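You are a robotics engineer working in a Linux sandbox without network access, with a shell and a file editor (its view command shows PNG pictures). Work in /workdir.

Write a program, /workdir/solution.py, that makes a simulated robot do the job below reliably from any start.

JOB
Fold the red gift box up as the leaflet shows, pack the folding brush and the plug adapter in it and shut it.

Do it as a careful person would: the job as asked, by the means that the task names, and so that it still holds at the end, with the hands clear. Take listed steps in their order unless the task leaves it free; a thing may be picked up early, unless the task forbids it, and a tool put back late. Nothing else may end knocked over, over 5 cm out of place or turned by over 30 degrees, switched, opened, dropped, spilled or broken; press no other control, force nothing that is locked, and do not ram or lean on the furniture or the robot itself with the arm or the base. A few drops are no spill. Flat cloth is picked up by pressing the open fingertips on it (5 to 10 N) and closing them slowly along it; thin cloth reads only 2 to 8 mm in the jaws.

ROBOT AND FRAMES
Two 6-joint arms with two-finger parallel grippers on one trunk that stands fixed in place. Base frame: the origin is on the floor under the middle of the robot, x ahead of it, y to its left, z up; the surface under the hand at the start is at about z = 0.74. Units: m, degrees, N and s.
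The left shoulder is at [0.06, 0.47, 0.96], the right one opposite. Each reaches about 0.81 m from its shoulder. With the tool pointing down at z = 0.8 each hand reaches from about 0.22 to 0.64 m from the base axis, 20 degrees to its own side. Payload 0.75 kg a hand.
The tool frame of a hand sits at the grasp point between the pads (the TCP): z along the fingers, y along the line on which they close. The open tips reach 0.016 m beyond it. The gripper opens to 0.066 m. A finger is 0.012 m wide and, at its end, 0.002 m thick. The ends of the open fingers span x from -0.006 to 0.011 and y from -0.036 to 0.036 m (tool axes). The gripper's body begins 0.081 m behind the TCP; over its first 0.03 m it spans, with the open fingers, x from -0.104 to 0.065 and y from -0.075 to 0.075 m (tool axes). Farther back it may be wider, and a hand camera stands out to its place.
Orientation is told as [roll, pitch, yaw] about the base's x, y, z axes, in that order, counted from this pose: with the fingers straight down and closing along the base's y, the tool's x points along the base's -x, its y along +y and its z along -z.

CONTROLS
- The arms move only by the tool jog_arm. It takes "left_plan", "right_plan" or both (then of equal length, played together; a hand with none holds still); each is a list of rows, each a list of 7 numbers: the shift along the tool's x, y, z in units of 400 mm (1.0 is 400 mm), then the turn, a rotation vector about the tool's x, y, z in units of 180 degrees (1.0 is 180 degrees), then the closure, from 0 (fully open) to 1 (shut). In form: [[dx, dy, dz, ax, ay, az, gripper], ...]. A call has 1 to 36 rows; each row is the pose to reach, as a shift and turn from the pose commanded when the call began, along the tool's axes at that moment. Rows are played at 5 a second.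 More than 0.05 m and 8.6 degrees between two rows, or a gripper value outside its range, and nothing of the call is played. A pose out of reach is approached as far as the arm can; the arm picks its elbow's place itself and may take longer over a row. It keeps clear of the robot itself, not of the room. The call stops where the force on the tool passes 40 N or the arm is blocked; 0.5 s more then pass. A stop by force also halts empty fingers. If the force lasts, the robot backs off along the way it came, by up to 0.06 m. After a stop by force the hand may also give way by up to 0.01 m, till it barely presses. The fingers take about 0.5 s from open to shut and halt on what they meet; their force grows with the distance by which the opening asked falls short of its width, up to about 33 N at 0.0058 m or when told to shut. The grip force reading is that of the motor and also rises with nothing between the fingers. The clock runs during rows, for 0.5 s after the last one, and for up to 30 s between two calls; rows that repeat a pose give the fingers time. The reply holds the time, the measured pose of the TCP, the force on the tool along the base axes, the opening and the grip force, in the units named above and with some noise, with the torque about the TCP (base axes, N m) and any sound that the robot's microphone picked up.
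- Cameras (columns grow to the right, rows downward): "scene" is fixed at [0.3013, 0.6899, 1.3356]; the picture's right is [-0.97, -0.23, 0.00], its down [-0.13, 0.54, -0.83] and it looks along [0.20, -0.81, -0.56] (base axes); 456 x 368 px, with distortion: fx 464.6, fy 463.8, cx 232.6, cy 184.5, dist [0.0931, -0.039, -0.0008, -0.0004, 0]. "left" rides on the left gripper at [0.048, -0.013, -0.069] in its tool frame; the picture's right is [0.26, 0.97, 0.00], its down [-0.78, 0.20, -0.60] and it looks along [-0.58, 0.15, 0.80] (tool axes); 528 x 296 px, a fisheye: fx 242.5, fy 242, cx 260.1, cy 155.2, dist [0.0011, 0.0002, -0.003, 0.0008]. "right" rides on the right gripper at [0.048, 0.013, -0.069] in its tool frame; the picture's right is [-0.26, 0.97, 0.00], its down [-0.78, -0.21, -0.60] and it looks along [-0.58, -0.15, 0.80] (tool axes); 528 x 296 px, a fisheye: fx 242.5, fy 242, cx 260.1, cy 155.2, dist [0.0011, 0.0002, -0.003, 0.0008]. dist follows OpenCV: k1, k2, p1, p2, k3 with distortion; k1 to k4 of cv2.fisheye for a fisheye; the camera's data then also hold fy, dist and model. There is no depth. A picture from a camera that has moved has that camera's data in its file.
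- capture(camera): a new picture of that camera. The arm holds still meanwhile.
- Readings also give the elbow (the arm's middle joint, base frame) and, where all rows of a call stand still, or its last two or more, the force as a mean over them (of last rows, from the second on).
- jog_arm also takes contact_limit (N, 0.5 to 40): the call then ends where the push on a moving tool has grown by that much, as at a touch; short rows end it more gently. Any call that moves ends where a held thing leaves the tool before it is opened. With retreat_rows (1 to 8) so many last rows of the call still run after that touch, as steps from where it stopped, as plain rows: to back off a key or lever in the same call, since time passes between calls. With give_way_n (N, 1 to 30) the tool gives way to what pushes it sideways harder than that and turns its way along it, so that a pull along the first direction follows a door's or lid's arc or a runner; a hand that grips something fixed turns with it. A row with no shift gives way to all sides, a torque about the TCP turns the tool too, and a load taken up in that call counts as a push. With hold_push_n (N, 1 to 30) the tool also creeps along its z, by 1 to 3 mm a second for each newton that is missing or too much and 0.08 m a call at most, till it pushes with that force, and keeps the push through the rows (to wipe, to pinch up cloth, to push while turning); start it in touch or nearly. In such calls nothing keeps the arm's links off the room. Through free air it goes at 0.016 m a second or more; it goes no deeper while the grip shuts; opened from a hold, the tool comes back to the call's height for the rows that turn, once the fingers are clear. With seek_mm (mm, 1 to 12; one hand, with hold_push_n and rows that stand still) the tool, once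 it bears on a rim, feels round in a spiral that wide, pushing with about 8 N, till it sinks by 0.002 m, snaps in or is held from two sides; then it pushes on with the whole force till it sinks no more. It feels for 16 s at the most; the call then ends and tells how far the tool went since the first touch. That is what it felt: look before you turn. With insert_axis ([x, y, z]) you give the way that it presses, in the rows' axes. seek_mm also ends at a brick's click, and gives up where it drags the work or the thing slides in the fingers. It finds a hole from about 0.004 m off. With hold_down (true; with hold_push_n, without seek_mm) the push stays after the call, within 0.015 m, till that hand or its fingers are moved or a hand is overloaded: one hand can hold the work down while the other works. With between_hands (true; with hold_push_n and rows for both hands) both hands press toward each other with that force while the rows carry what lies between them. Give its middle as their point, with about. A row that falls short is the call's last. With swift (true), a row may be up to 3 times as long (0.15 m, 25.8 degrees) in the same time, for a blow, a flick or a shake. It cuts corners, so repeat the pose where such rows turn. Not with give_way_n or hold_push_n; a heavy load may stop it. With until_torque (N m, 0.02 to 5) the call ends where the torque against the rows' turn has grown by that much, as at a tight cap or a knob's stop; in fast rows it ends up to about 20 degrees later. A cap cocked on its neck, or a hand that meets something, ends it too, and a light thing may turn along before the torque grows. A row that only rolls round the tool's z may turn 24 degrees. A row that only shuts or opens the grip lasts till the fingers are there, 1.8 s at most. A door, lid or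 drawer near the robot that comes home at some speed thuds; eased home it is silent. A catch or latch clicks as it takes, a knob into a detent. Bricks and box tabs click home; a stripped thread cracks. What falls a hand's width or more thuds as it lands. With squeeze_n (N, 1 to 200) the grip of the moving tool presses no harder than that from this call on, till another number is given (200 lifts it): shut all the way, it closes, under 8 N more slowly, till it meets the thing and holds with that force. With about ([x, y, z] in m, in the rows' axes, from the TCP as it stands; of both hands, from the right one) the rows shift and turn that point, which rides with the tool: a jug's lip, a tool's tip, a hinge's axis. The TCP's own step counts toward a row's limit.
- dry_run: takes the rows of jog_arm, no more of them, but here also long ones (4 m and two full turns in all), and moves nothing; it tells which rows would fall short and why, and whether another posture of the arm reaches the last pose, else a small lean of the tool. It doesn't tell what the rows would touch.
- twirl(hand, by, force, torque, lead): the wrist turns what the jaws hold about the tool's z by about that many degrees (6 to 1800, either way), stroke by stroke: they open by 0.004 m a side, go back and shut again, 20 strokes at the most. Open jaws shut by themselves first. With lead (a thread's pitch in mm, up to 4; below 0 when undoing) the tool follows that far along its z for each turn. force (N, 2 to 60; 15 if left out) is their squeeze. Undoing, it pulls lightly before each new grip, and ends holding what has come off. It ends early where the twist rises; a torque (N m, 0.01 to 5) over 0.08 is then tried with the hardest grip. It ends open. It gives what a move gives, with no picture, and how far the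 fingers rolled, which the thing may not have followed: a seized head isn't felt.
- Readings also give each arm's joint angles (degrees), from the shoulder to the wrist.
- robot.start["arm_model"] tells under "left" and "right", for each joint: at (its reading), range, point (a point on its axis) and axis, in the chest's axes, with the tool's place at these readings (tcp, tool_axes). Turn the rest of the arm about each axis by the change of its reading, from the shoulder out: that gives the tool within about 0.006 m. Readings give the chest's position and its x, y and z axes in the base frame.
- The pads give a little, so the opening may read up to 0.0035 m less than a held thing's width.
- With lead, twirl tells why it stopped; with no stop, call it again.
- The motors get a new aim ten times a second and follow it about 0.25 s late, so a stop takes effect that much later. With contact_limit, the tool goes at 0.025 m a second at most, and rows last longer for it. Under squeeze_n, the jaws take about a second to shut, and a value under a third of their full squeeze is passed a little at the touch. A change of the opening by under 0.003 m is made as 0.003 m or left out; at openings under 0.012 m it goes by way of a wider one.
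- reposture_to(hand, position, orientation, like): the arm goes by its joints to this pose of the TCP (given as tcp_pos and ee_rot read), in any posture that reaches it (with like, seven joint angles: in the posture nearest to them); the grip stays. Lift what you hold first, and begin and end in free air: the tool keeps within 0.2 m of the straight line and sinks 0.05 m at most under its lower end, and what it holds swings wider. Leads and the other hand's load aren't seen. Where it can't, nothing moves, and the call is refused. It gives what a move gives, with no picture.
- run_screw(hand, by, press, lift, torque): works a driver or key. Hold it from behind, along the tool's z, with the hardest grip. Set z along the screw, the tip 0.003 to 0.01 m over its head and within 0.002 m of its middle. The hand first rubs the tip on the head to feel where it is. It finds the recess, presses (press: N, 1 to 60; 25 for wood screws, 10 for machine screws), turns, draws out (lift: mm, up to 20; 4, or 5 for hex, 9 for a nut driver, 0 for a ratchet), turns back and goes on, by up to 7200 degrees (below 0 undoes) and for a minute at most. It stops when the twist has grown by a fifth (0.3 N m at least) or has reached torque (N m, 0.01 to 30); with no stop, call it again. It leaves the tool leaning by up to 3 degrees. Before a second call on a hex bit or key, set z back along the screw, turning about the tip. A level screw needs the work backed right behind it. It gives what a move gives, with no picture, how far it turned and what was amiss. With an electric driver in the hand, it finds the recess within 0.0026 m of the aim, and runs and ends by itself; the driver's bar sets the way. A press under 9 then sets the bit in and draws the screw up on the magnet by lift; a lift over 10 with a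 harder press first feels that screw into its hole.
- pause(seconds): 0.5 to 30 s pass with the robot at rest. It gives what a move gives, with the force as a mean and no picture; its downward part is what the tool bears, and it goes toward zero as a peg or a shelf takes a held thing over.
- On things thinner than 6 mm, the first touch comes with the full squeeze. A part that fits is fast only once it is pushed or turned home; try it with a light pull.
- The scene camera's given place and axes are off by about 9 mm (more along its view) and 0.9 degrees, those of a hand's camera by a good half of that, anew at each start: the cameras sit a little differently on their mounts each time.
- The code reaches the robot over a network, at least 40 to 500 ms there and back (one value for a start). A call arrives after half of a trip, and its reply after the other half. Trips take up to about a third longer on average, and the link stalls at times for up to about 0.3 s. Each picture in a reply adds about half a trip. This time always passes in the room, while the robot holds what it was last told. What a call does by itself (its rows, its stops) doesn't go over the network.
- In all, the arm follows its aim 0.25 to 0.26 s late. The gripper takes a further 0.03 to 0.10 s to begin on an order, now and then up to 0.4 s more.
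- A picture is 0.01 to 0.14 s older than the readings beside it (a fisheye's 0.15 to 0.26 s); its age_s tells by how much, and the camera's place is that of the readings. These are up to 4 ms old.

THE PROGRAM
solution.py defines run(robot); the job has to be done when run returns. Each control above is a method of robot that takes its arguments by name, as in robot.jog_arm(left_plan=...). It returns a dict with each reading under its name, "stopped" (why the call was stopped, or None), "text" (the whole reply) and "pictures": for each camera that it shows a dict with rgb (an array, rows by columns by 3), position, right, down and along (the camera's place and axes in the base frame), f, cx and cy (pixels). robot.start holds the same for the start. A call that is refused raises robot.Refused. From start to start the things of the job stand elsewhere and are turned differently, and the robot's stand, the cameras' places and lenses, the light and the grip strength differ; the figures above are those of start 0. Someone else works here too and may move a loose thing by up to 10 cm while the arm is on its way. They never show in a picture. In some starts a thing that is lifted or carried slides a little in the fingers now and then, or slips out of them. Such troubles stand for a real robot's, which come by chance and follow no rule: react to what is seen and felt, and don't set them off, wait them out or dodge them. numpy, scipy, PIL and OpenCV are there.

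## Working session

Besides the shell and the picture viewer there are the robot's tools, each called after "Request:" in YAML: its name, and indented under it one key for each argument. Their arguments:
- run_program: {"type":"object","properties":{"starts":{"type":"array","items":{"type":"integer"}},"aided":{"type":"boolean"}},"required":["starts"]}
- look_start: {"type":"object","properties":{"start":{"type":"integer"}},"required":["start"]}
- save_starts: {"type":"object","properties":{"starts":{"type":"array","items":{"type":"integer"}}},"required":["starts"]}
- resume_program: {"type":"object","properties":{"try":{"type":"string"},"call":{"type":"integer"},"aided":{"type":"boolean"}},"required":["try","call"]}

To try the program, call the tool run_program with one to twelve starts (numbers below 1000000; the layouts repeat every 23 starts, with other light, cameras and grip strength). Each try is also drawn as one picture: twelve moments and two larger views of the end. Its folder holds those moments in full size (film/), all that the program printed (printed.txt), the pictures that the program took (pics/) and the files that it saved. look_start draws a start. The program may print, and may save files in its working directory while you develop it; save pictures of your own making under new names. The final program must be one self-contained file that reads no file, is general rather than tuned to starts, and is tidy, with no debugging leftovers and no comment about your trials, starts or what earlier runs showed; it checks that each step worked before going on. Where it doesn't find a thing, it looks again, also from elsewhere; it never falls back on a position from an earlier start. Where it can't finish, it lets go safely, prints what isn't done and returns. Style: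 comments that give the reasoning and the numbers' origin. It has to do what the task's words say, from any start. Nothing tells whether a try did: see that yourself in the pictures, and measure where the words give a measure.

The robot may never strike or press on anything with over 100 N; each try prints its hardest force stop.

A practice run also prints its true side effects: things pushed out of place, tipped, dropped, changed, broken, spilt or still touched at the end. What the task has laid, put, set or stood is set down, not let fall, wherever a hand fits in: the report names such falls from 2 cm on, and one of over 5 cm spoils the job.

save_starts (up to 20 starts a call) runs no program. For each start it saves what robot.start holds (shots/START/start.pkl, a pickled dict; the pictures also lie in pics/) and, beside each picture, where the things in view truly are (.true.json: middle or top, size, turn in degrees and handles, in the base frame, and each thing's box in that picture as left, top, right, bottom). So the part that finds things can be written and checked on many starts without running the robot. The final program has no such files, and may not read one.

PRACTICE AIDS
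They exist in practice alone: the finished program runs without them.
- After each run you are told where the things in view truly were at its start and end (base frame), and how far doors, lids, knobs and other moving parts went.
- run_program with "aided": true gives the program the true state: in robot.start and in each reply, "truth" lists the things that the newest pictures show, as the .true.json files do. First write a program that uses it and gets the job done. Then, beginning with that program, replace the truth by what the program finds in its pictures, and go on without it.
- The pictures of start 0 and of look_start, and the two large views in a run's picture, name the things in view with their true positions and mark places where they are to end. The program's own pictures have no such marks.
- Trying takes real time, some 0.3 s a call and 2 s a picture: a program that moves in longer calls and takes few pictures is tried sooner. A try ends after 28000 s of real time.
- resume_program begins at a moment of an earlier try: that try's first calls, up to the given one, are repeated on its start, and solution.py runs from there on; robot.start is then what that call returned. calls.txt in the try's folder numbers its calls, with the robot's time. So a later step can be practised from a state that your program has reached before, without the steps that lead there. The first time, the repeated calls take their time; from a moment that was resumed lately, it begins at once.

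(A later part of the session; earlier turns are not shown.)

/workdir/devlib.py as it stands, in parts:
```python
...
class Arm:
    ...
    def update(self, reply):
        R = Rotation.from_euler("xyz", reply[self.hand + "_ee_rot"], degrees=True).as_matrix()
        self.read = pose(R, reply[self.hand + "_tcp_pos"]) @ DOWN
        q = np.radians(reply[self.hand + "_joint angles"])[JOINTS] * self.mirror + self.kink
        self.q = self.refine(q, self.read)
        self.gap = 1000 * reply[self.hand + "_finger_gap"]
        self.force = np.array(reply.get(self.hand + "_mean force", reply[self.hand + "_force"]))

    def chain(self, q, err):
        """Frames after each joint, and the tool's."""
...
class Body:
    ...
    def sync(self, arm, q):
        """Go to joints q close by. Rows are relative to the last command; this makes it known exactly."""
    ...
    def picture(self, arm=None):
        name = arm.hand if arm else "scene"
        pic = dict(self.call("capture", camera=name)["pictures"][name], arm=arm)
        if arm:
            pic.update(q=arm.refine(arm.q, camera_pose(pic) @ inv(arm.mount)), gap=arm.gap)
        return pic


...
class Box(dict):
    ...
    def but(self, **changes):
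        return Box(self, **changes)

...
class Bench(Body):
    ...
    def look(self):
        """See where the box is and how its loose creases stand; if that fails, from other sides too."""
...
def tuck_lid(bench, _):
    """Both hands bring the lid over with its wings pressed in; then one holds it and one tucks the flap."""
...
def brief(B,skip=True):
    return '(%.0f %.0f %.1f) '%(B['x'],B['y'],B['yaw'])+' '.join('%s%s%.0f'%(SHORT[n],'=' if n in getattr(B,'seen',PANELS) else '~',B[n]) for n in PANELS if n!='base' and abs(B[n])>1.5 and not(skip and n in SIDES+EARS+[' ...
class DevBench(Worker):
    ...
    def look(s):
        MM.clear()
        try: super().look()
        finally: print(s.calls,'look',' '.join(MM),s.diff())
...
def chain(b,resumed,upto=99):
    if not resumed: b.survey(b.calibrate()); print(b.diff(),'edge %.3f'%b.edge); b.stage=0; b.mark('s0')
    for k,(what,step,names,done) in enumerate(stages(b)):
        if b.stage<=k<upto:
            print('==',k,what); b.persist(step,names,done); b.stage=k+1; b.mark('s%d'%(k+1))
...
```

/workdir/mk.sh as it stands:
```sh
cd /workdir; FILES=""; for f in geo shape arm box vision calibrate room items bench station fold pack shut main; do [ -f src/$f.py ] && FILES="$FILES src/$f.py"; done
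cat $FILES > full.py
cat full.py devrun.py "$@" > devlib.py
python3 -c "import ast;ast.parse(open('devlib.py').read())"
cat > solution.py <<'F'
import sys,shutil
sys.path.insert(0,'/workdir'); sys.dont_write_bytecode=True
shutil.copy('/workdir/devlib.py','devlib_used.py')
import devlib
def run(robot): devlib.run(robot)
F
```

View /workdir/seq_a.png

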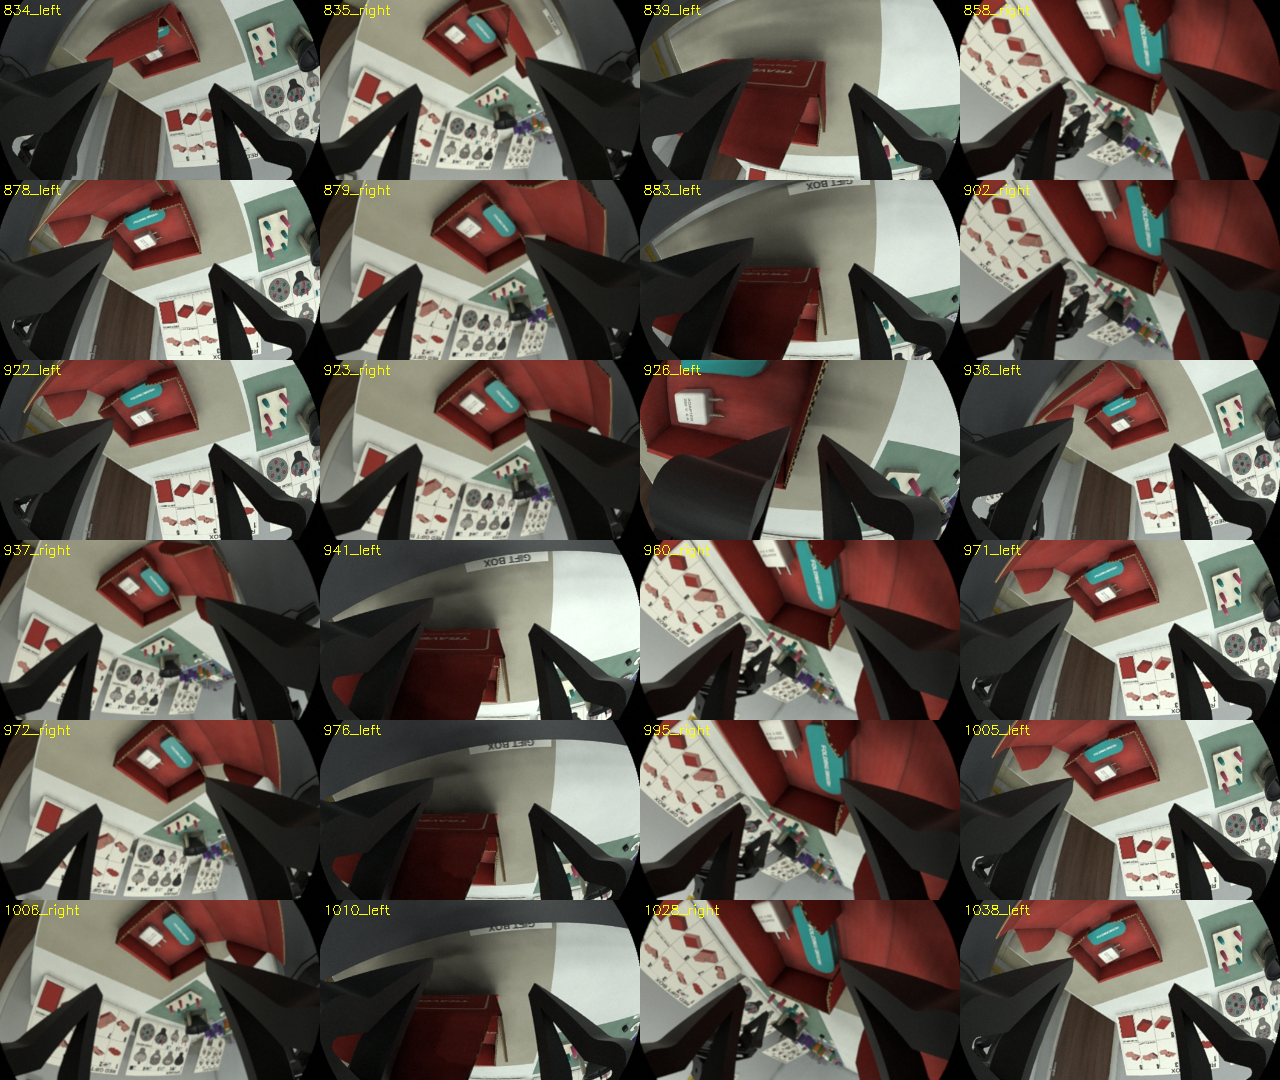

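View /workdir/seq_b.png

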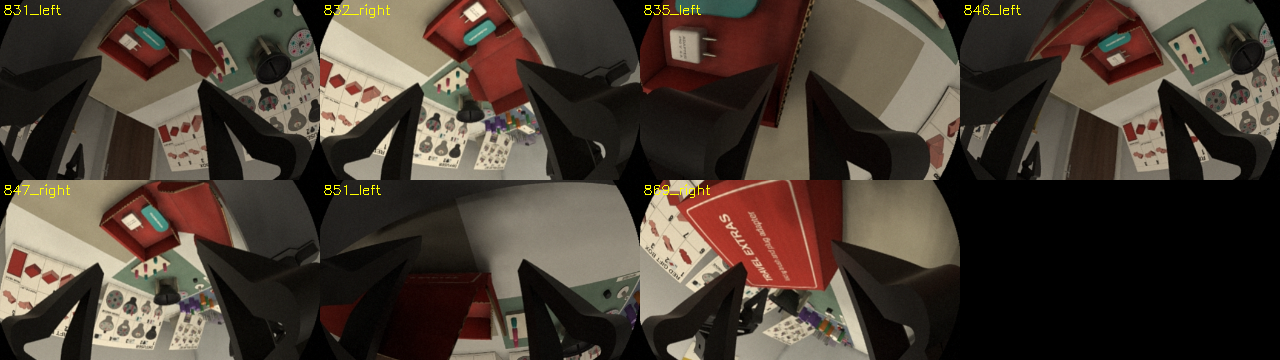

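```bash
cd /workdir; cat > exp.py <<'E'
def body(b,resumed):
    chain(b,resumed,9)
    b.verbose=True
    chain(b,True,12)
E
sh mk.sh exp.py; cat ed.py; cat fk.sh; cat mont.py | head -40
```

```text
def sub(f,a,b,n=1):
    f='/workdir/src/'+f+'.py' if '.' not in f else f
    s=open(f).read(); assert a in s,(f,a); open(f,'w').write(s.replace(a,b) if n==0 else s.replace(a,b,n))
def cut(f,a,b,new):
    """replace from marker a up to (not including) marker b"""
    f='/workdir/src/'+f+'.py' if '.' not in f else f
    s=open(f).read(); i=s.index(a); j=s.index(b,i+1) if b else len(s); open(f,'w').write(s[:i]+new+s[j:])
cd /workdir; export OMP_NUM_THREADS=1 OPENBLAS_NUM_THREADS=1
echo "${@:-$(seq 0 22)}" | tr ' ' '\n' | xargs -P2 -n1 python3 fake.py 2>&1 | sort -n > f1.txt
import sys,glob,numpy as np,cv2,os
tiles=[]
for d in sorted(glob.glob('runs/%s_start*'%sys.argv[1])):
    P=sorted([p for p in glob.glob(d+'/pics/*.png') if 'scene' not in p],key=lambda p:int(os.path.basename(p).split('_')[0]))
    def teal(im):
        b,g,r=[im[...,k].astype(float) for k in range(3)]; return ((g-r)/(g+25)>.4)&(b>r)&(g>50)
    def crop(im,c,s=80):
        im=cv2.copyMakeBorder(im,s,s,s,s,0); x,y=int(c[0])+s,int(c[1])+s; return cv2.resize(im[y-s:y+s,x-s:x+s],(200,200))
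    best=None
    for p in P[::-1][4:]:
        im=cv2.imread(p); m=teal(im); n,lab,st,ce=cv2.connectedComponentsWithStats(m.astype(np.uint8))
        if n<2: continue
        k=1+st[1:,4].argmax()
        if st[k,4]<500: continue
        ring=cv2.dilate((lab==k).astype(np.uint8),np.ones((31,31)))>0
        if ((im[...,2].astype(int)-im[...,1]>25)&ring).sum()<1200: continue
        c=crop(im,ce[k]); w=(c.min(2)>0.6*c.max(2))&(c.min(2)>90)
        wn=w[50:150,50:150].sum()
        if best is None or wn>best[0]: best=(wn,c,p)
        if len(P)-P.index(p)>18: break
    a=best[1].copy(); cv2.putText(a,d.split('start')[1]+' #'+os.path.basename(best[2])[:-4],(3,14),0,.45,(0,255,255),1)
    im=cv2.imread(P[-2]); red=(im[...,2].astype(int)-im[...,1]>50); n,lab,st,ce=cv2.connectedComponentsWithStats(red.astype(np.uint8)); k=1+st[1:,4].argmax()
    tiles.append(np.hstack([a,crop(im,ce[k],95)]))
while len(tiles)%3: tiles.append(tiles[0]*0)
cv2.imwrite('mont.png',np.vstack([np.hstack(tiles[i:i+3]) for i in range(0,len(tiles),3)]))
```

Request:
run_program:
  starts: [9263,9655]
  aided: true

```text
start 9263: the program ran to its end; ended at 1476 s after 802 calls; force stops 0; side effects: none; picture: runs/118_start9263/film.png
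truly, at the start (base frame, m): red gift box middle [0.411, 0.047, 0.741], turned 20.0 degrees; folding brush middle [0.616, 0.161, 0.75], turned 63.0 degrees; red gift box inside top [0.411, 0.048, 0.743], turned 20.0 degrees; plug adapter middle [0.62, -0.147, 0.751], turned -102.0 degrees; red gift box lid middle [0.348, 0.221, 0.741], turned to -0.0 degrees (shut 90.0, open 0.0); red gift box back wall middle [0.379, 0.136, 0.741], turned to -0.0 degrees (shut 90.0, open 0.0); red gift box right lid wing middle [0.449, 0.261, 0.741], turned to 0.0 degrees (shut 90.0, open 0.0); red gift box right back ear middle [0.492, 0.175, 0.741], turned to 0.0 degrees (shut 90.0, open 0.0); red gift box left lid wing middle [0.245, 0.187, 0.741], turned to 0.0 degrees (shut 90.0, open 0.0); red gift box lid flap middle [0.319, 0.301, 0.741], turned to -0.0 degrees (shut 90.0, open 0.0); red gift box left back ear middle [0.267, 0.093, 0.741], turned to 0.0 degrees (shut 90.0, open 0.0); short finger middle [0.515, 0.295, 0.76], turned -90.0 degrees; red gift box right side middle [0.524, 0.088, 0.741], turned to -0.0 degrees (shut 90.0, open 0.0); long finger middle [0.515, 0.345, 0.766], turned -90.0 degrees; red gift box left side middle [0.298, 0.006, 0.741], turned to -0.0 degrees (shut 90.0, open 0.0); long finger middle [0.565, 0.295, 0.766], turned -90.0 degrees
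truly, at the end (base frame, m): red gift box left lid wing middle [0.388, -0.036, 0.777], turned to 88.2 degrees (shut 90.0, open 0.0); red gift box right lid wing middle [0.41, 0.138, 0.777], turned to 88.2 degrees (shut 90.0, open 0.0); red gift box left back ear middle [0.332, -0.003, 0.77], turned to 89.5 degrees (shut 90.0, open 0.0); red gift box left side middle [0.391, -0.04, 0.77], turned to 89.7 degrees (shut 90.0, open 0.0); red gift box lid middle [0.396, 0.051, 0.798], turned to 92.5 degrees (shut 90.0, open 0.0); red gift box back wall middle [0.336, 0.059, 0.77], turned to 87.8 degrees (shut 90.0, open 0.0); red gift box right side middle [0.415, 0.141, 0.77], turned to 89.9 degrees (shut 90.0, open 0.0); red gift box wall top middle [0.466, 0.042, 0.799], turned to 81.8 degrees (shut 90.0, open 0.0); red gift box inner wall middle [0.462, 0.043, 0.771], turned to 97.4 degrees (shut 90.0, open 0.0); red gift box front wall middle [0.469, 0.042, 0.77], turned to 89.6 degrees (shut 90.0, open 0.0); short finger middle [0.515, 0.295, 0.76], turned -90.0 degrees; long finger middle [0.515, 0.345, 0.766], turned -90.0 degrees; long finger middle [0.565, 0.295, 0.766], turned -90.0 degrees; short finger middle [0.565, 0.345, 0.76], turned -90.0 degrees; long finger middle [0.615, 0.295, 0.766], turned -90.0 degrees; short finger middle [0.615, 0.345, 0.76], turned -90.0 degrees
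truly, parts that move: red gift box lid turns from 90 (shut) to 0 (open) degrees: -0 at the start, -1.7 to 92.5 on the way, 92.5 at the end; red gift box back wall turns from 90 (shut) to 0 (open) degrees: -0 at the start, -1.2 to 90.4 on the way, 87.8 at the end; red gift box right lid wing turns from 90 (shut) to 0 (open) degrees: 0 at the start, 0 to 125.7 on the way, 88.2 at the end; red gift box right back ear turns from 90 (shut) to 0 (open) degrees: 0 at the start, -46.1 to 148.5 on the way, 89.5 at the end; red gift box left lid wing turns from 90 (shut) to 0 (open) degrees: 0 at the start, 0 to 129.9 on the way, 88.2 at the end; red gift box lid flap turns from 90 (shut) to 0 (open) degrees: -0 at the start, -5.4 to 133.3 on the way, 87.3 at the end; red gift box left back ear turns from 90 (shut) to 0 (open) degrees: 0 at the start, -28.4 to 148.4 on the way, 89.5 at the end; red gift box right side turns from 90 (shut) to 0 (open) degrees: -0 at the start, -0 to 153.7 on the way, 89.9 at the end

start 9655: the program ran to its end; ended at 1639 s after 793 calls; force stops 0; side effects: none; picture: runs/118_start9655/film.png
truly, at the start (base frame, m): red gift box middle [0.351, -0.144, 0.741], turned 21.0 degrees; folding brush middle [0.553, 0.026, 0.75], turned 32.0 degrees; red gift box inside top [0.35, -0.142, 0.743], turned 21.0 degrees; plug adapter middle [0.57, -0.083, 0.751], turned -131.0 degrees; red gift box wall top middle [0.397, -0.262, 0.741], turned to -0.0 degrees (shut 90.0, open 0.0); red gift box inner wall middle [0.408, -0.291, 0.741], turned to -0.0 degrees (shut 90.0, open 0.0); red gift box right lid wing middle [0.383, 0.071, 0.741], turned to 0.0 degrees (shut 90.0, open 0.0); red gift box front wall middle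 [0.385, -0.232, 0.741], turned to -0.0 degrees (shut 90.0, open 0.0); red gift box lid middle [0.284, 0.029, 0.741], turned to -0.0 degrees (shut 90.0, open 0.0); short finger middle [0.465, 0.145, 0.76], turned -90.0 degrees; red gift box lid flap middle [0.253, 0.109, 0.741], turned to -0.0 degrees (shut 90.0, open 0.0); red gift box left front ear middle [0.272, -0.273, 0.741], turned to -0.0 degrees (shut 90.0, open 0.0); long finger middle [0.465, 0.195, 0.766], turned -90.0 degrees; red gift box right back ear middle [0.429, -0.014, 0.741], turned to 0.0 degrees (shut 90.0, open 0.0); red gift box back wall middle [0.316, -0.055, 0.741], turned to -0.0 degrees (shut 90.0, open 0.0); long finger middle [0.515, 0.145, 0.766], turned -90.0 degrees
truly, at the end (base frame, m): red gift box right back ear middle [0.332, 0.071, 0.77], turned to 89.5 degrees (shut 90.0, open 0.0); red gift box right lid wing middle [0.39, 0.1, 0.777], turned to 88.2 degrees (shut 90.0, open 0.0); red gift box right side middle [0.393, 0.104, 0.77], turned to 89.5 degrees (shut 90.0, open 0.0); red gift box left lid wing middle [0.399, -0.075, 0.777], turned to 88.2 degrees (shut 90.0, open 0.0); red gift box lid middle [0.392, 0.012, 0.798], turned to 91.7 degrees (shut 90.0, open 0.0); red gift box left side middle [0.403, -0.079, 0.77], turned to 89.9 degrees (shut 90.0, open 0.0); red gift box back wall middle [0.331, 0.009, 0.77], turned to 88.8 degrees (shut 90.0, open 0.0); red gift box wall top middle [0.461, 0.016, 0.799], turned to 81.3 degrees (shut 90.0, open 0.0); short finger middle [0.465, 0.145, 0.76], turned -90.0 degrees; long finger middle [0.465, 0.195, 0.766], turned -90.0 degrees; red gift box inner wall middle [0.458, 0.015, 0.771], turned to 97.9 degrees (shut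 90.0, open 0.0); red gift box front wall middle [0.465, 0.016, 0.77], turned to 89.6 degrees (shut 90.0, open 0.0); long finger middle [0.515, 0.145, 0.766], turned -90.0 degrees; short finger middle [0.515, 0.195, 0.76], turned -90.0 degrees; long finger middle [0.565, 0.145, 0.766], turned -90.0 degrees; short finger middle [0.565, 0.195, 0.76], turned -90.0 degrees
truly, parts that move: red gift box wall top turns from 90 (shut) to 0 (open) degrees: -0 at the start, -0 to 98.4 on the way, 81.3 at the end; red gift box inner wall turns from 90 (shut) to 0 (open) degrees: -0 at the start, -0 to 110 on the way, 97.9 at the end; red gift box right lid wing turns from 90 (shut) to 0 (open) degrees: 0 at the start, 0 to 124.6 on the way, 88.2 at the end; red gift box front wall turns from 90 (shut) to 0 (open) degrees: -0 at the start, -0 to 90.6 on the way, 89.6 at the end; red gift box lid turns from 90 (shut) to 0 (open) degrees: -0 at the start, -1.5 to 91.7 on the way, 91.7 at the end; red gift box lid flap turns from 90 (shut) to 0 (open) degrees: -0 at the start, -5.1 to 114.5 on the way, 88.3 at the end; red gift box left front ear turns from 90 (shut) to 0 (open) degrees: -0 at the start, -29.9 to 149.4 on the way, 89.6 at the end; red gift box right back ear turns from 90 (shut) to 0 (open) degrees: 0 at the start, -19.2 to 149 on the way, 89.5 at the end
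```

```bash
cd /workdir; for s in 9263 9655; do sed -n '/== 9/,$p' runs/118_start$s/dev.txt | cut -c1-170; done; ls runs/117_start9263 runs/117_start9263/film
```

```text
== 9 crease the lid
709 station L 1
712  glance r 0.000 -1.6 1.7 -0.3 
713      r off -2,1,0 tips 1.3,-70.7,30.5 1.2,-44.1,54.2 F -3,-4,3 gap 35.6 (387 -19 0.7) back=42 flap=40 RW~72 LW=72
714      r off -2,2,-0 tips 1.5,-67.4,34.3 1.5,-51.2,48.9 F -3,-2,3 gap 21.8 (386 -16 0.9) back=41 flap=40 RW~72 LW=72
715      r off -2,2,-0 tips 1.4,-67.4,34.3 1.3,-51.2,48.9 F -3,-3,4 gap 21.8 (387 -15 0.9) back=41 flap=40 RW~72 LW=72
715   grip r off -2,2,-0 tips 1.4,-67.4,34.3 1.3,-51.2,48.9 F -3,-3,4 gap 21.8 (387 -15 0.9) back=41 flap=40 RW~72 LW=72
719      l off 1,-3,9 tips 4.0,26.3,177.9 3.8,15.3,191.4 F -4,4,5 gap 17.4 (387 -15 1.0) back=90 lid=18 flap=41 RW=72 LW=72
720      l off 1,-4,7 tips 4.5,3.0,165.8 4.4,-10.2,177.4 F -4,4,4 gap 17.6 (387 -15 1.0) back=90 lid=30 flap=40 RW=72 LW=72
721      l off 0,-1,1 tips 4.3,177.0,154.1 4.2,165.5,167.9 F 4,-3,-2 gap 18.0 (387 -15 1.0) back~90 lid=14 flap=40 RW=72 LW=72
722      l off 0,-2,-0 tips 4.3,206.6,179.1 4.3,195.0,192.9 F 6,-2,-2 gap 18.0 (387 -15 1.0) back~90 lid=14 flap=40 RW=72 LW~72
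725      r off -0,4,0 tips 2.7,-75.0,27.6 2.3,-42.7,56.9 F -1,-1,1 gap 43.6 (387 -15 1.1) back=46 lid=14 flap~40 RW~72 LW=72
726      r off 0,-0,-3 tips 3.0,-105.6,54.6 3.0,-73.3,83.8 F 5,3,-5 gap 43.6 (387 -15 1.1) back=46 lid=14 flap~40 RW~72 LW=72
732 look 0.009 0.009 0.009 (390 -15 0.7) back=40 lid=22 flap=34 RW=73 LW=71 | err 3 -0 -0.3 lid+8 RFE-4 back-6 flap-6
MARK s10 732 pics 132 wall 781 cpu 51 sim 1348
== 10 tuck the wings and the flap in
735  glance r 0.000 2.4 0.5 0.0 
736      r off -1,0,0 tips -77.5,0.7,15.2 -99.3,0.8,15.2 F -1,-1,2 gap 21.8 (387 -15 1.0) back=46 lid=14 flap=40 RW~72 LW=72
737      r off 1,3,1 tips -87.8,2.0,15.5 -90.0,2.0,15.5 F -3,-4,1 gap 2.2 (390 -14 0.7) back=45 lid=13 flap=40 RW~72 LW=72
737   grip r off 1,3,1 tips -87.8,2.0,15.5 -90.0,2.0,15.5 F -3,-4,1 gap 2.2 (390 -14 0.7) back=45 lid=13 flap=40 RW~72 LW=72
738      r off 0,-1,0 tips -89.9,-1.5,15.4 -92.1,-1.5,15.4 F -6,-7,2 gap 2.2 (400 48 79.2) back=45 lid=13 flap=40 RW~72 LW=72
739      r off 0,1,1 tips -81.5,-0.5,15.7 -103.7,-0.8,15.7 F 9,-4,-3 gap 22.2 (400 48 79.2) back=44 lid=13 flap=40 RW~72 LW=72
740      r off -0,-1,-1 tips -81.9,-2.4,71.7 -104.1,-2.7,71.8 F -1,1,-3 gap 22.2 (400 48 79.2) back=44 lid=13 flap=40 RW~72 LW=72
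746 look 0.017 0.017 0.013 0.013 (403 48 79.1) back=42 lid=17 flap=42 RW=66 LW=69 | err 3 -0 -0.0 lid+4 RW-6
746  shifted (403 48 79.1) back=42 lid=17 flap=42 RW=66 LW=69 | err 3 -0 -0.0 lid+4 RW-6
746 station L None
750  glance l 0.029 2.7 -1.0 -0.8 
754      l off 0,1,-1 tips 111.3,143.0,145.2 49.3,163.8,153.9 F 3,3,-1 gap 66.0 (400 48 79.2) back=49 lid=14 flap=41 RW=72 LW=72
754      r off -1,2,-2 tips -45.3,165.8,152.9 -108.0,147.0,144.4 F 3,-0,-2 gap 66.0 (400 48 79.2) back=49 lid=14 flap=41 RW=72 LW=72
755      l off -1,-0,-1 tips 109.5,77.3,164.6 47.3,92.4,180.9 F 4,6,-2 gap 66.0 (400 48 79.3) back=70 lid=17 flap=41 RW=72 LW=72
755      r off 1,1,1 tips -44.6,95.0,182.5 -107.1,81.5,166.1 F -7,4,-0 gap 66.0 (400 48 79.3) back=70 lid=17 flap=41 RW=72 LW=72
756      l off -2,0,0 tips 107.9,33.9,161.2 45.6,43.2,180.9 F 3,6,0 gap 66.0 (400 48 79.2) back=83 lid=21 flap=41 RW=72 LW=72
756      r off 1,1,2 tips -45.1,45.1,182.2 -107.6,37.8,162.4 F -7,5,-1 gap 66.0 (400 48 79.2) back=83 lid=21 flap=41 RW=72 LW=72
757      l off 2,-1,-0 tips 88.8,22.5,133.0 51.3,43.0,179.5 F 1,-1,2 gap 63.1 (402 47 79.9) back=82 lid=22 flap=40 RW=94 LW=98
757      r off -0,-3,1 tips -46.4,43.8,181.4 -84.9,25.6,134.8 F 0,-1,4 gap 63.1 (402 47 79.9) back=82 lid=22 flap=40 RW=94 LW=98
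758      l off 2,-1,1 tips 88.0,-6.2,115.4 50.3,-1.0,165.7 F 1,7,1 gap 63.1 (402 47 79.9) back~82 lid=31 flap=40 RW=94 LW=96
758      r off 0,-1,2 tips -47.2,1.2,166.6 -85.2,-2.2,116.0 F -6,5,3 gap 63.4 (402 47 79.9) back~82 lid=31 flap=40 RW=94 LW=96
759      l off 2,1,-0 tips 87.5,-25.1,90.0 49.1,-34.6,139.1 F 2,8,1 gap 63.1 (403 47 80.0) back~82 lid=50 flap=40 RW=93 LW=94
759      r off 1,1,0 tips -48.1,-31.3,140.0 -85.9,-20.0,90.7 F -6,5,3 gap 63.1 (403 47 80.0) back~82 lid=50 flap=40 RW=93 LW=94
760      l off 3,-2,0 tips 87.9,-33.4,76.1 49.5,-50.9,123.0 F 2,7,1 gap 63.1 (403 47 79.7) back~82 lid=59 flap=40 RW=93 LW=93
760      r off -0,1,0 tips -48.8,-45.4,123.2 -86.2,-26.5,76.0 F -6,5,2 gap 63.1 (403 47 79.7) back~82 lid=59 flap=40 RW=93 LW=93
761      l off 2,-1,1 tips 91.4,-36.4,73.9 48.2,-54.9,116.0 F 2,9,1 gap 63.1 (403 47 79.6) back~82 lid=62 flap=43 RW=88 LW=88
761      r off 0,-1,2 tips -48.9,-53.5,116.6 -91.2,-32.8,74.7 F -5,5,2 gap 63.1 (403 47 79.6) back~82 lid=62 flap=43 RW=88 LW=88
762      l off 0,-1,1 tips 106.9,-48.4,97.7 47.3,-55.9,116.5 F 5,13,0 gap 62.9 (403 47 79.8) back~82 lid=61 flap=43 RW=88 LW=88
762      r off 1,-2,1 tips -48.2,-54.5,116.6 -107.4,-44.2,97.5 F -8,6,2 gap 63.1 (403 47 79.8) back~82 lid=61 flap=43 RW=88 LW=88
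763      r off 1,-1,0 tips -48.7,-56.3,140.2 -108.0,-48.1,120.8 F 0,0,-4 gap 62.9 (403 47 79.8) back~82 lid=61 flap=43 RW=88 LW=88
764      r off 0,-1,-3 tips -49.0,-56.4,186.7 -108.2,-48.2,167.3 F -1,0,-4 gap 62.9 (403 47 79.8) back~82 lid=61 flap=43 RW=88 LW=88
765      r off 0,-0,-1 tips -49.2,110.7,112.9 -50.5,64.5,151.3 F 7,1,-2 gap 60.1 (403 47 79.7) back=90 lid=61 flap=43 RW=88 LW=88
767      r off -2,0,1 tips -36.0,80.7,78.3 -36.9,34.4,116.7 F -6,1,1 gap 60.1 (403 47 79.7) back=90 lid=61 flap=43 RW=88 LW=88
768  glance r 0.057 1.1 0.6 0.8  err 4 0 -0.5 RFE-4
769      r off -2,2,-1 tips -36.4,66.1,47.0 -36.6,19.9,85.8 F -5,2,5 gap 60.3 (403 48 79.8) back=90 lid=61 flap=43 RW=88 LW=88
770      l off -1,-1,1 tips 106.6,-52.7,121.2 47.0,-58.8,140.4 F 0,1,-2 gap 62.9 (403 48 79.7) back=90 lid=61 flap=41 RW=88 LW=88
771      l off -1,-1,-4 tips 106.5,-52.7,166.1 47.0,-58.9,185.5 F 4,11,-2 gap 62.9 (403 48 79.7) back=90 lid=61 flap=41 RW=88 LW=88
772      l off 2,-1,1 tips 21.9,-15.7,189.1 20.9,-77.6,178.4 F -5,-12,0 gap 62.9 (404 48 79.8) back=90 lid=61 flap=41 RW=88 LW=88
774      l off 1,-1,-0 tips 20.9,-15.7,137.6 20.2,-77.7,126.7 F -0,-2,2 gap 62.9 (404 48 79.7) back=90 lid=61 flap=41 RW=88 LW=88
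775      l off 0,-3,2 tips 20.1,-12.8,125.2 19.6,-72.4,104.6 F -5,-13,-1 gap 63.1 (404 48 79.8) back=90 lid=62 flap=59 RW=88 LW=88
776      l off 2,-2,3 tips 20.5,0.7,107.0 19.4,-61.8,96.5 F -3,-12,-0 gap 63.4 (403 49 80.4) back=90 lid=62 flap=88 RW=88 LW=88
777      l off 4,-5,3 tips 22.0,8.0,96.3 19.7,-55.5,93.3 F -2,-11,-0 gap 63.6 (402 50 81.6) back=90 lid=63 flap=101 RW=88 LW=88
778      l off 4,-2,-1 tips 22.1,9.7,87.2 19.4,-53.7,83.2 F 4,4,2 gap 63.6 (402 50 81.7) back=88 lid=69 flap=107 RW=88 LW=88
779      l off 3,0,-2 tips 21.8,8.6,84.9 18.8,-54.4,76.9 F 4,5,2 gap 63.6 (402 50 81.8) back=88 lid=72 flap=107 RW=88 LW=88
780      l off 1,3,-3 tips 20.0,6.2,80.9 16.9,-56.7,70.5 F 5,7,2 gap 63.8 (402 50 81.7) back=88 lid=73 flap=105 RW=88 LW=88
781      r off 1,5,0 tips -33.6,68.1,44.3 -35.8,17.9,77.3 F -4,2,-0 gap 60.1 (402 50 81.9) back=88 lid=73 flap=105 RW=88 LW=88
782      l off -1,1,1 tips 16.5,-6.1,118.9 12.5,-68.1,109.4 F -1,-2,-4 gap 62.9 (402 51 82.5) back=88 lid=73 flap=98 RW=88 LW=88
783      l off -0,1,0 tips 35.3,-11.9,153.2 31.5,-73.9,143.7 F -1,-0,-4 gap 62.9 (403 51 82.7) back=88 lid=73 flap=98 RW=88 LW=88
784      r off 2,2,1 tips -32.5,67.0,37.9 -35.5,14.2,66.5 F -5,2,5 gap 60.1 (403 51 82.7) back=88 lid=87 flap=92 RW=88 LW=88
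785      r off 0,-0,-1 tips -32.2,87.6,80.8 -35.2,34.8,109.3 F 3,-0,-3 gap 60.1 (403 50 82.7) back=88 lid=87 flap=92 RW=88 LW=88
791 look 0.001 0.001 0.001 (407 50 82.2) back=89 lid=87 flap=92 RW=90 LW=90 | err 4 0 -0.4 RFE-4
MARK s11 791 pics 139 wall 849 cpu 55 sim 1454
== 11 press the lid flush
791 station L 150
795  glance l 0.004 0.1 -0.0 0.2 
797      l off -1,0,-0 tips -0.3,-43.2,61.1 -0.3,-43.2,61.1 F -2,-1,3 gap 0.0 (403 50 82.6) back=88 lid=92 flap=88 RW=88 LW=88
798      l off -3,1,-1 tips 9.4,-49.3,98.2 9.4,-49.3,98.2 F -0,1,-3 gap 0.0 (403 51 82.7) back=88 lid=92 flap=87 RW=88 LW=88
802 look 0.001 0.001 0.001 (407 50 82.5) back=88 lid=92 flap=90 RW=90 LW=90 | err 4 -0 -0.2 RFE-4
MARK s12 802 pics 142 wall 861 cpu 55 sim 1476
== 9 crease the lid
700 station L 1
704  glance r 0.000 -2.3 0.7 -0.0 
705      r off 0,-2,-0 tips -0.7,-47.1,53.8 -0.6,-73.9,29.8 F -3,-4,3 gap 35.9 (308 16 0.2) back=42 flap=51 RW~72 LW=73
706      r off 1,0,-1 tips -0.2,-51.0,48.5 -0.2,-67.2,34.0 F -2,-3,3 gap 21.8 (308 17 0.7) back=42 flap=51 RW~72 LW=73
707      r off 1,1,-1 tips -0.2,-51.0,48.5 -0.1,-67.1,34.0 F -2,-3,3 gap 21.7 (308 17 0.4) back=42 flap=51 RW~72 LW=73
707   grip r off 1,1,-1 tips -0.2,-51.0,48.5 -0.1,-67.1,34.0 F -2,-3,3 gap 21.7 (308 17 0.4) back=42 flap=51 RW~72 LW=73
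711      l off 1,1,2 tips -0.4,32.8,169.2 -0.2,19.7,182.2 F -3,5,2 gap 18.4 (308 18 0.3) back=90 lid=16 flap=51 RW=72 LW=73
712      l off 2,-0,2 tips 0.1,9.6,160.1 0.1,-5.8,170.0 F -2,5,1 gap 18.3 (308 18 0.2) back=90 lid=28 flap=51 RW=72 LW=73
713      l off -0,-1,1 tips -2.4,173.2,153.5 -2.3,161.4,167.6 F 1,-1,1 gap 18.3 (308 18 0.3) back~90 lid=13 flap=51 RW=72 LW=73
714      l off -0,-1,-1 tips -2.8,204.3,176.8 -2.8,192.5,190.8 F 4,-2,-2 gap 18.3 (308 18 0.3) back~90 lid=13 flap=51 RW~72 LW=73
717      r off 1,2,-0 tips -1.0,-43.0,56.4 -0.5,-75.3,27.0 F -0,-1,0 gap 43.7 (308 19 0.2) back=45 lid=12 flap~51 RW=72 LW~73
718      r off 0,1,-0 tips -1.3,-71.0,86.1 -1.4,-103.5,56.9 F 4,3,-4 gap 43.7 (308 19 0.2) back=45 lid=12 flap=51 RW~72 LW~73
724 look 0.008 0.008 0.008 (309 20 0.3) back=42 lid=16 flap=50 RW=71 LW=72 | err 0 1 0.1 RFE-4 lid+4
MARK s10 724 pics 131 wall 842 cpu 53 sim 1497
== 10 tuck the wings and the flap in
727  glance l 0.000 0.0 0.0 0.0 
728      l off -1,-1,-0 tips 100.8,0.6,14.9 81.6,0.7,14.9 F 0,-1,2 gap 19.2 (308 19 0.3) back=45 lid~12 flap~51 RW=72 LW~73
729      l off -1,0,-2 tips 93.2,1.7,12.5 91.1,1.7,12.5 F 2,-4,2 gap 2.1 (307 19 0.1) back=44 lid~12 flap~51 RW=72 LW~73
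729   grip l off -1,0,-2 tips 93.2,1.7,12.5 91.1,1.7,12.5 F 2,-4,2 gap 2.1 (307 19 0.1) back=44 lid~12 flap~51 RW=72 LW~73
730      l off -0,1,-1 tips 91.1,3.0,13.6 89.0,3.0,13.6 F 6,-5,-4 gap 2.1 (387 13 89.5) back=44 lid~12 flap~51 RW=72 LW~73
731      l off -0,-0,-1 tips 99.3,2.5,14.5 80.2,2.5,14.5 F -5,-4,-3 gap 19.1 (388 13 89.8) back=44 lid~12 flap~51 RW=72 LW~73
732      l off -0,-1,0 tips 98.9,1.8,73.1 79.8,1.9,73.1 F 0,-0,-3 gap 19.1 (387 13 89.7) back=44 lid=12 flap~51 RW=72 LW~73
738 look 0.004 0.004 (388 13 89.6) back=42 lid=15 flap=50 RW=71 LW=68 | err 1 -0 0.0 LW-5 RFE-4
738  shifted (388 13 89.6) back=42 lid=15 flap=50 RW=71 LW=68 | err 1 -0 0.0 LW-5 RFE-4
738 station L None
742  glance l 0.007 -0.4 -4.5 -2.6 
746      l off -2,1,1 tips 109.2,148.1,145.3 48.0,171.1,153.2 F -1,1,-3 gap 65.9 (387 13 89.6) back=48 lid=12 flap=51 RW=72 LW=73
746      r off 0,0,-0 tips -43.5,174.4,152.2 -106.4,157.2,144.5 F 0,1,-3 gap 65.7 (387 13 89.6) back=48 lid=12 flap=51 RW=72 LW=73
747      l off -2,1,1 tips 106.1,78.3,164.8 44.7,95.3,181.5 F 3,4,1 gap 65.9 (387 13 89.7) back=71 lid=16 flap=51 RW=72 LW=73
747      r off -0,-0,0 tips -47.3,98.4,180.9 -110.0,87.6,164.5 F -5,3,-0 gap 65.7 (387 13 89.7) back=71 lid=16 flap=51 RW=72 LW=73
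748      l off -1,-0,1 tips 104.5,34.3,160.2 42.8,45.4,180.0 F 5,6,0 gap 65.8 (387 13 89.7) back=84 lid=20 flap=51 RW=72 LW=73
748      r off 0,-1,-0 tips -48.7,49.1,178.9 -111.0,43.7,158.9 F -5,5,-1 gap 65.7 (387 13 89.7) back=84 lid=20 flap=51 RW=72 LW=73
749      l off 1,-2,0 tips 85.8,24.4,131.9 48.4,45.1,178.5 F 1,0,3 gap 63.1 (389 11 89.8) back=83 lid=22 flap=51 RW=95 LW=90
749      r off -2,-3,-1 tips -48.8,49.1,178.5 -89.6,31.3,130.0 F 0,-0,1 gap 65.9 (389 11 89.8) back=83 lid=22 flap=51 RW=95 LW=90
750      l off 1,-1,1 tips 84.9,-3.2,113.6 47.2,2.6,163.8 F 5,6,3 gap 63.1 (390 10 90.0) back~83 lid=32 flap=51 RW=95 LW=90
750      r off -1,-0,-0 tips -48.8,8.4,163.3 -88.9,6.7,111.1 F -4,6,2 gap 65.8 (390 10 90.0) back~83 lid=32 flap=51 RW=95 LW=90
751      l off 2,-1,0 tips 84.8,-19.9,88.4 46.4,-29.5,137.4 F 4,6,3 gap 63.0 (393 10 89.3) back~83 lid=50 flap=51 RW=94 LW=91
751      r off 0,1,1 tips -50.3,-22.9,138.6 -87.7,-10.2,89.5 F -3,6,2 gap 63.0 (393 10 89.3) back~83 lid=50 flap=51 RW=94 LW=91
752      l off 3,-3,0 tips 85.6,-23.9,73.9 46.8,-41.5,120.5 F 4,7,1 gap 63.1 (397 10 89.1) back~83 lid=60 flap=51 RW=93 LW=91
752      r off 0,-0,1 tips -51.2,-35.4,121.1 -88.4,-15.2,74.5 F -5,7,2 gap 63.0 (397 10 89.1) back~83 lid=60 flap=51 RW=93 LW=91
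753      l off 2,-2,0 tips 89.2,-26.6,71.0 45.7,-44.8,112.8 F 3,4,1 gap 63.0 (398 9 89.7) back~83 lid=64 flap=51 RW=88 LW=88
753      r off 1,-0,2 tips -50.8,-39.0,114.6 -92.5,-16.9,73.0 F -4,6,3 gap 62.9 (398 9 89.7) back~83 lid=64 flap=51 RW=88 LW=88
754      l off -0,0,1 tips 104.0,-36.6,95.6 44.2,-42.8,114.1 F 6,9,0 gap 62.9 (398 9 89.7) back~83 lid=64 flap=51 RW=88 LW=88
754      r off 1,-0,1 tips -50.9,-38.9,114.1 -109.7,-27.1,95.4 F -6,8,2 gap 62.8 (398 9 89.7) back~83 lid=64 flap=51 RW=88 LW=88
755      r off -0,0,-4 tips -52.2,-47.9,131.4 -111.2,-36.6,112.9 F -6,6,-2 gap 62.8 (398 9 89.7) back~83 lid=63 flap=51 RW=88 LW=88
756      r off -0,-1,-1 tips -52.6,-48.4,185.0 -111.4,-36.7,166.5 F 0,-0,-4 gap 62.8 (398 9 89.9) back~83 lid=63 flap=51 RW=88 LW=88
757      r off 0,1,0 tips -60.2,150.5,143.1 -62.5,104.6,181.3 F 6,-1,-2 gap 59.8 (398 9 89.9) back~83 lid=63 flap=51 RW=88 LW~88
759      r off 1,-0,-0 tips -31.9,93.8,77.6 -33.8,47.6,115.6 F -4,2,2 gap 59.8 (398 9 89.7) back=90 lid=63 flap=51 RW=88 LW=88
760  glance r 0.022 10.5 1.3 2.4  err 1 0 -0.3 RFE-4
761      r off 2,3,1 tips -32.9,69.4,48.5 -33.0,23.3,86.8 F -3,3,2 gap 59.9 (398 9 89.7) back=90 lid=63 flap=51 RW=88 LW=88
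762      l off 1,-1,-0 tips 107.8,-53.0,116.9 48.2,-60.7,135.6 F 5,9,0 gap 62.9 (399 9 89.9) back=90 lid=60 flap=51 RW=88 LW=88
763      l off 1,-0,-1 tips 108.2,-52.1,166.5 48.6,-59.8,185.2 F -0,-0,-3 gap 62.9 (399 9 90.0) back=90 lid=60 flap=51 RW=88 LW=88
764      l off 1,-0,-1 tips 21.3,-13.6,188.4 20.6,-72.9,167.3 F -3,-5,-2 gap 62.9 (400 9 90.1) back=90 lid=60 flap=51 RW=88 LW=88
766      l off 0,-1,0 tips 19.7,-13.8,139.2 18.7,-73.1,118.1 F -1,0,2 gap 62.9 (400 10 90.3) back=90 lid=60 flap=51 RW=88 LW=88
767      l off 0,-2,3 tips 19.6,-7.7,125.8 18.9,-67.3,105.5 F -7,-9,-0 gap 63.0 (400 10 90.3) back=90 lid=61 flap=62 RW=88 LW=88
768      l off 1,-1,2 tips 20.3,6.6,106.6 18.8,-55.8,96.1 F -5,-10,-0 gap 63.3 (400 10 90.7) back=90 lid=61 flap=91 RW=88 LW=88
769      l off 3,-4,3 tips 21.2,14.8,95.8 18.9,-48.5,93.0 F -3,-10,-0 gap 63.4 (398 11 91.5) back=89 lid=62 flap=106 RW=88 LW=88
770      l off 3,-2,-2 tips 21.2,16.0,86.1 18.4,-47.3,82.3 F 4,-1,2 gap 63.4 (398 12 91.7) back=89 lid=67 flap=111 RW=88 LW=88
771      l off 1,2,-2 tips 19.5,16.7,84.5 16.4,-46.0,76.2 F 5,2,2 gap 63.3 (398 12 91.8) back=89 lid=67 flap=114 RW=88 LW=88
772      l off -1,5,-1 tips 19.4,14.6,82.3 16.2,-48.1,72.0 F 6,5,5 gap 63.6 (398 10 91.6) back=90 lid=68 flap=114 RW=88 LW=88
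773      r off 1,1,-0 tips -33.5,70.4,43.9 -35.8,20.4,77.0 F -6,4,6 gap 60.0 (398 12 92.3) back=90 lid=71 flap=114 RW=88 LW=88
774      l off -2,0,-1 tips 15.0,-1.2,117.3 11.1,-63.2,107.6 F -0,-1,-4 gap 62.9 (398 13 92.7) back=90 lid=72 flap=101 RW=88 LW=88
775      l off -0,1,-2 tips 34.8,-7.5,151.0 30.9,-69.5,141.1 F -2,-3,-2 gap 62.9 (398 13 92.7) back=90 lid=72 flap=101 RW=88 LW=88
776      r off 2,2,1 tips -33.6,70.9,37.3 -36.2,18.3,66.1 F -4,3,5 gap 60.0 (398 13 92.8) back=90 lid=85 flap=95 RW=88 LW=88
777      r off -0,-1,-1 tips -33.2,90.6,81.2 -36.4,38.1,109.6 F 6,-2,-4 gap 59.8 (398 12 92.9) back=90 lid=86 flap=93 RW=88 LW=88
783 look 0.006 0.006 0.006 (399 12 92.8) back=90 lid=86 flap=92 RW=90 LW=89 | err 0 -0 -0.1 RFE-4
MARK s11 783 pics 138 wall 922 cpu 57 sim 1617
== 11 press the lid flush
783 station L 150
786  glance l 0.000 0.5 0.0 -0.1 
788      l off -1,1,-1 tips -1.0,-41.8,60.4 -1.0,-41.8,60.4 F 0,2,3 gap 0.0 (398 12 92.8) back=89 lid=91 flap=89 RW=88 LW=88
789      l off -2,-1,2 tips 9.6,-51.1,101.3 9.6,-51.1,101.3 F -3,-2,-3 gap 0.0 (398 12 92.9) back=89 lid=92 flap=88 RW=88 LW=88
793 look 0.006 0.006 0.006 (399 12 93.0) back=90 lid=90 flap=90 RW=90 LW=89 | err 1 0 0.1 RFE-4
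MARK s12 793 pics 141 wall 935 cpu 58 sim 1638
runs/117_start9263:
calls.txt
film
film.png
pics
printed.txt
solution.py

runs/117_start9263/film:
00_0s.png
01_56s.png
02_108s.png
03_179s.png
04_288s.png
05_442s.png
06_616s.png
07_845s.png
08_1044s.png
09_1287s.png
10_1504s.png
11_1814s.png
```

```bash
cd /workdir; python - <<'E'
import cv2,numpy as np
d='runs/117_start9263/pics/'
a=[cv2.resize(cv2.imread(d+n+'.png'),None,fx=1.2,fy=1.2) for n in ['834_left','835_right','839_left','858_right']]
cv2.imwrite('seq.png',np.vstack([np.hstack(a[:2]),np.hstack(a[2:])]))
E
```

```text
(no output)
```

View /workdir/seq.png

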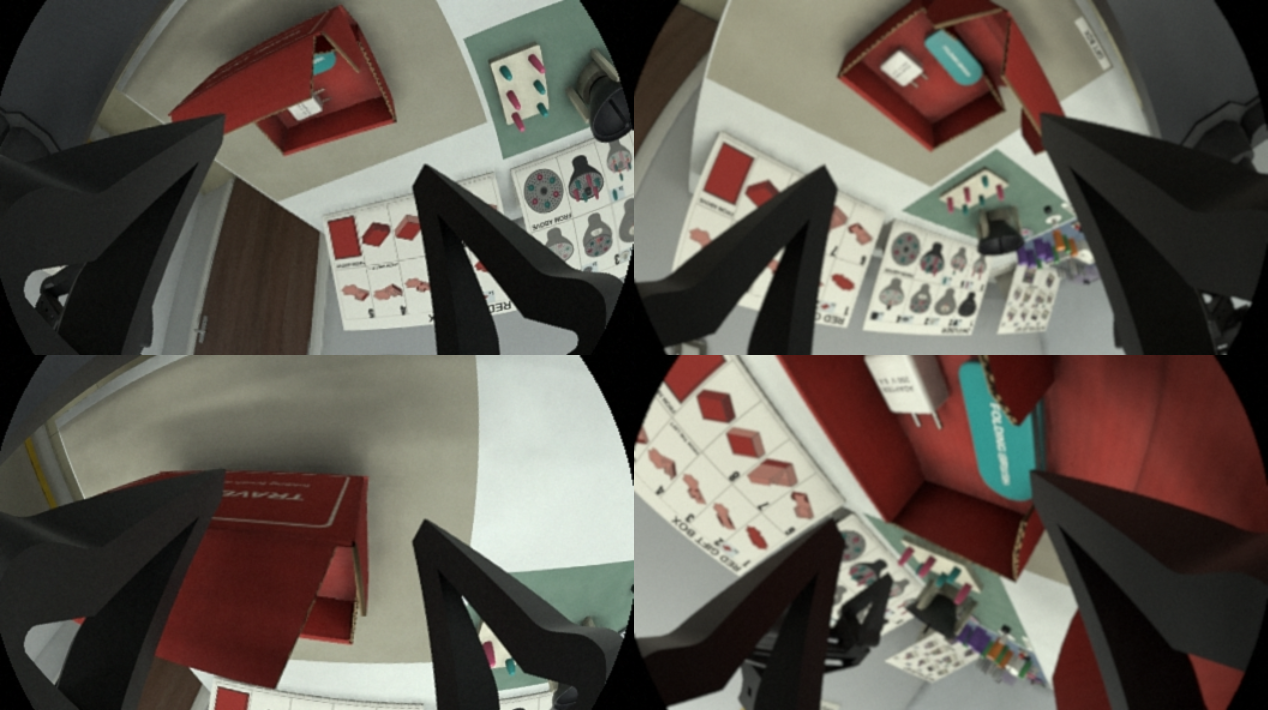

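```bash
cd /workdir; sed -n '755,782p' runs/117_start9263/calls.txt | tr '\n' ';'; cp runs/118_start9263/ck_s10_732.pkl resume.pkl; cat > exp.py <<'E'
def body(b,resumed):
    r=b.robot.start
    for arm in b.arms: arm.update(r); arm.aim=arm.q; arm.closure=0.; arm.busy=False
    for arm in b.arms: b.sync(arm,arm.q)
    for arm in b.arms: b.picture(arm)
    b.box=b.box.but(yaw=80); b._old=None; b._tb=None
    T=b.true; print(brief(T)); b.box=b.box.but(x=T['x'],y=T['y'],yaw=T['yaw']); b.loose=dict(back=45,lid=15,flap=45)
    b.look()
    b.verbose=True
    import itertools
    try: tuck_lid(b,None)
    except Trouble as t: print('TROUBLE',t); traceback.print_exc(file=sys.stdout)
E
sh mk.sh exp.py
```

```text
755 1369.5 s jog_arm;756 1370.3 s reposture_to;757 1372.8 s jog_arm;758 1373.6 s reposture_to;759 1373.7 s capture;760 1373.8 s capture;761 1377.5 s jog_arm;762 1381.1 s jog_arm;763 1381.9 s reposture_to;764 1382.0 s capture;765 1383.4 s jog_arm;766 1384.4 s jog_arm;767 1386.0 s jog_arm;768 1387.2 s jog_arm;769 1390.7 s jog_arm;770 1391.5 s reposture_to;771 1396.2 s jog_arm;772 1397.0 s reposture_to;773 1399.5 s jog_arm;774 1402.1 s jog_arm;775 1402.9 s reposture_to;776 1403.0 s capture;777 1403.2 s capture;778 1405.2 s jog_arm;779 1406.0 s reposture_to;780 1407.8 s jog_arm;781 1407.9 s capture;782 1410.7 s jog_arm;
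```

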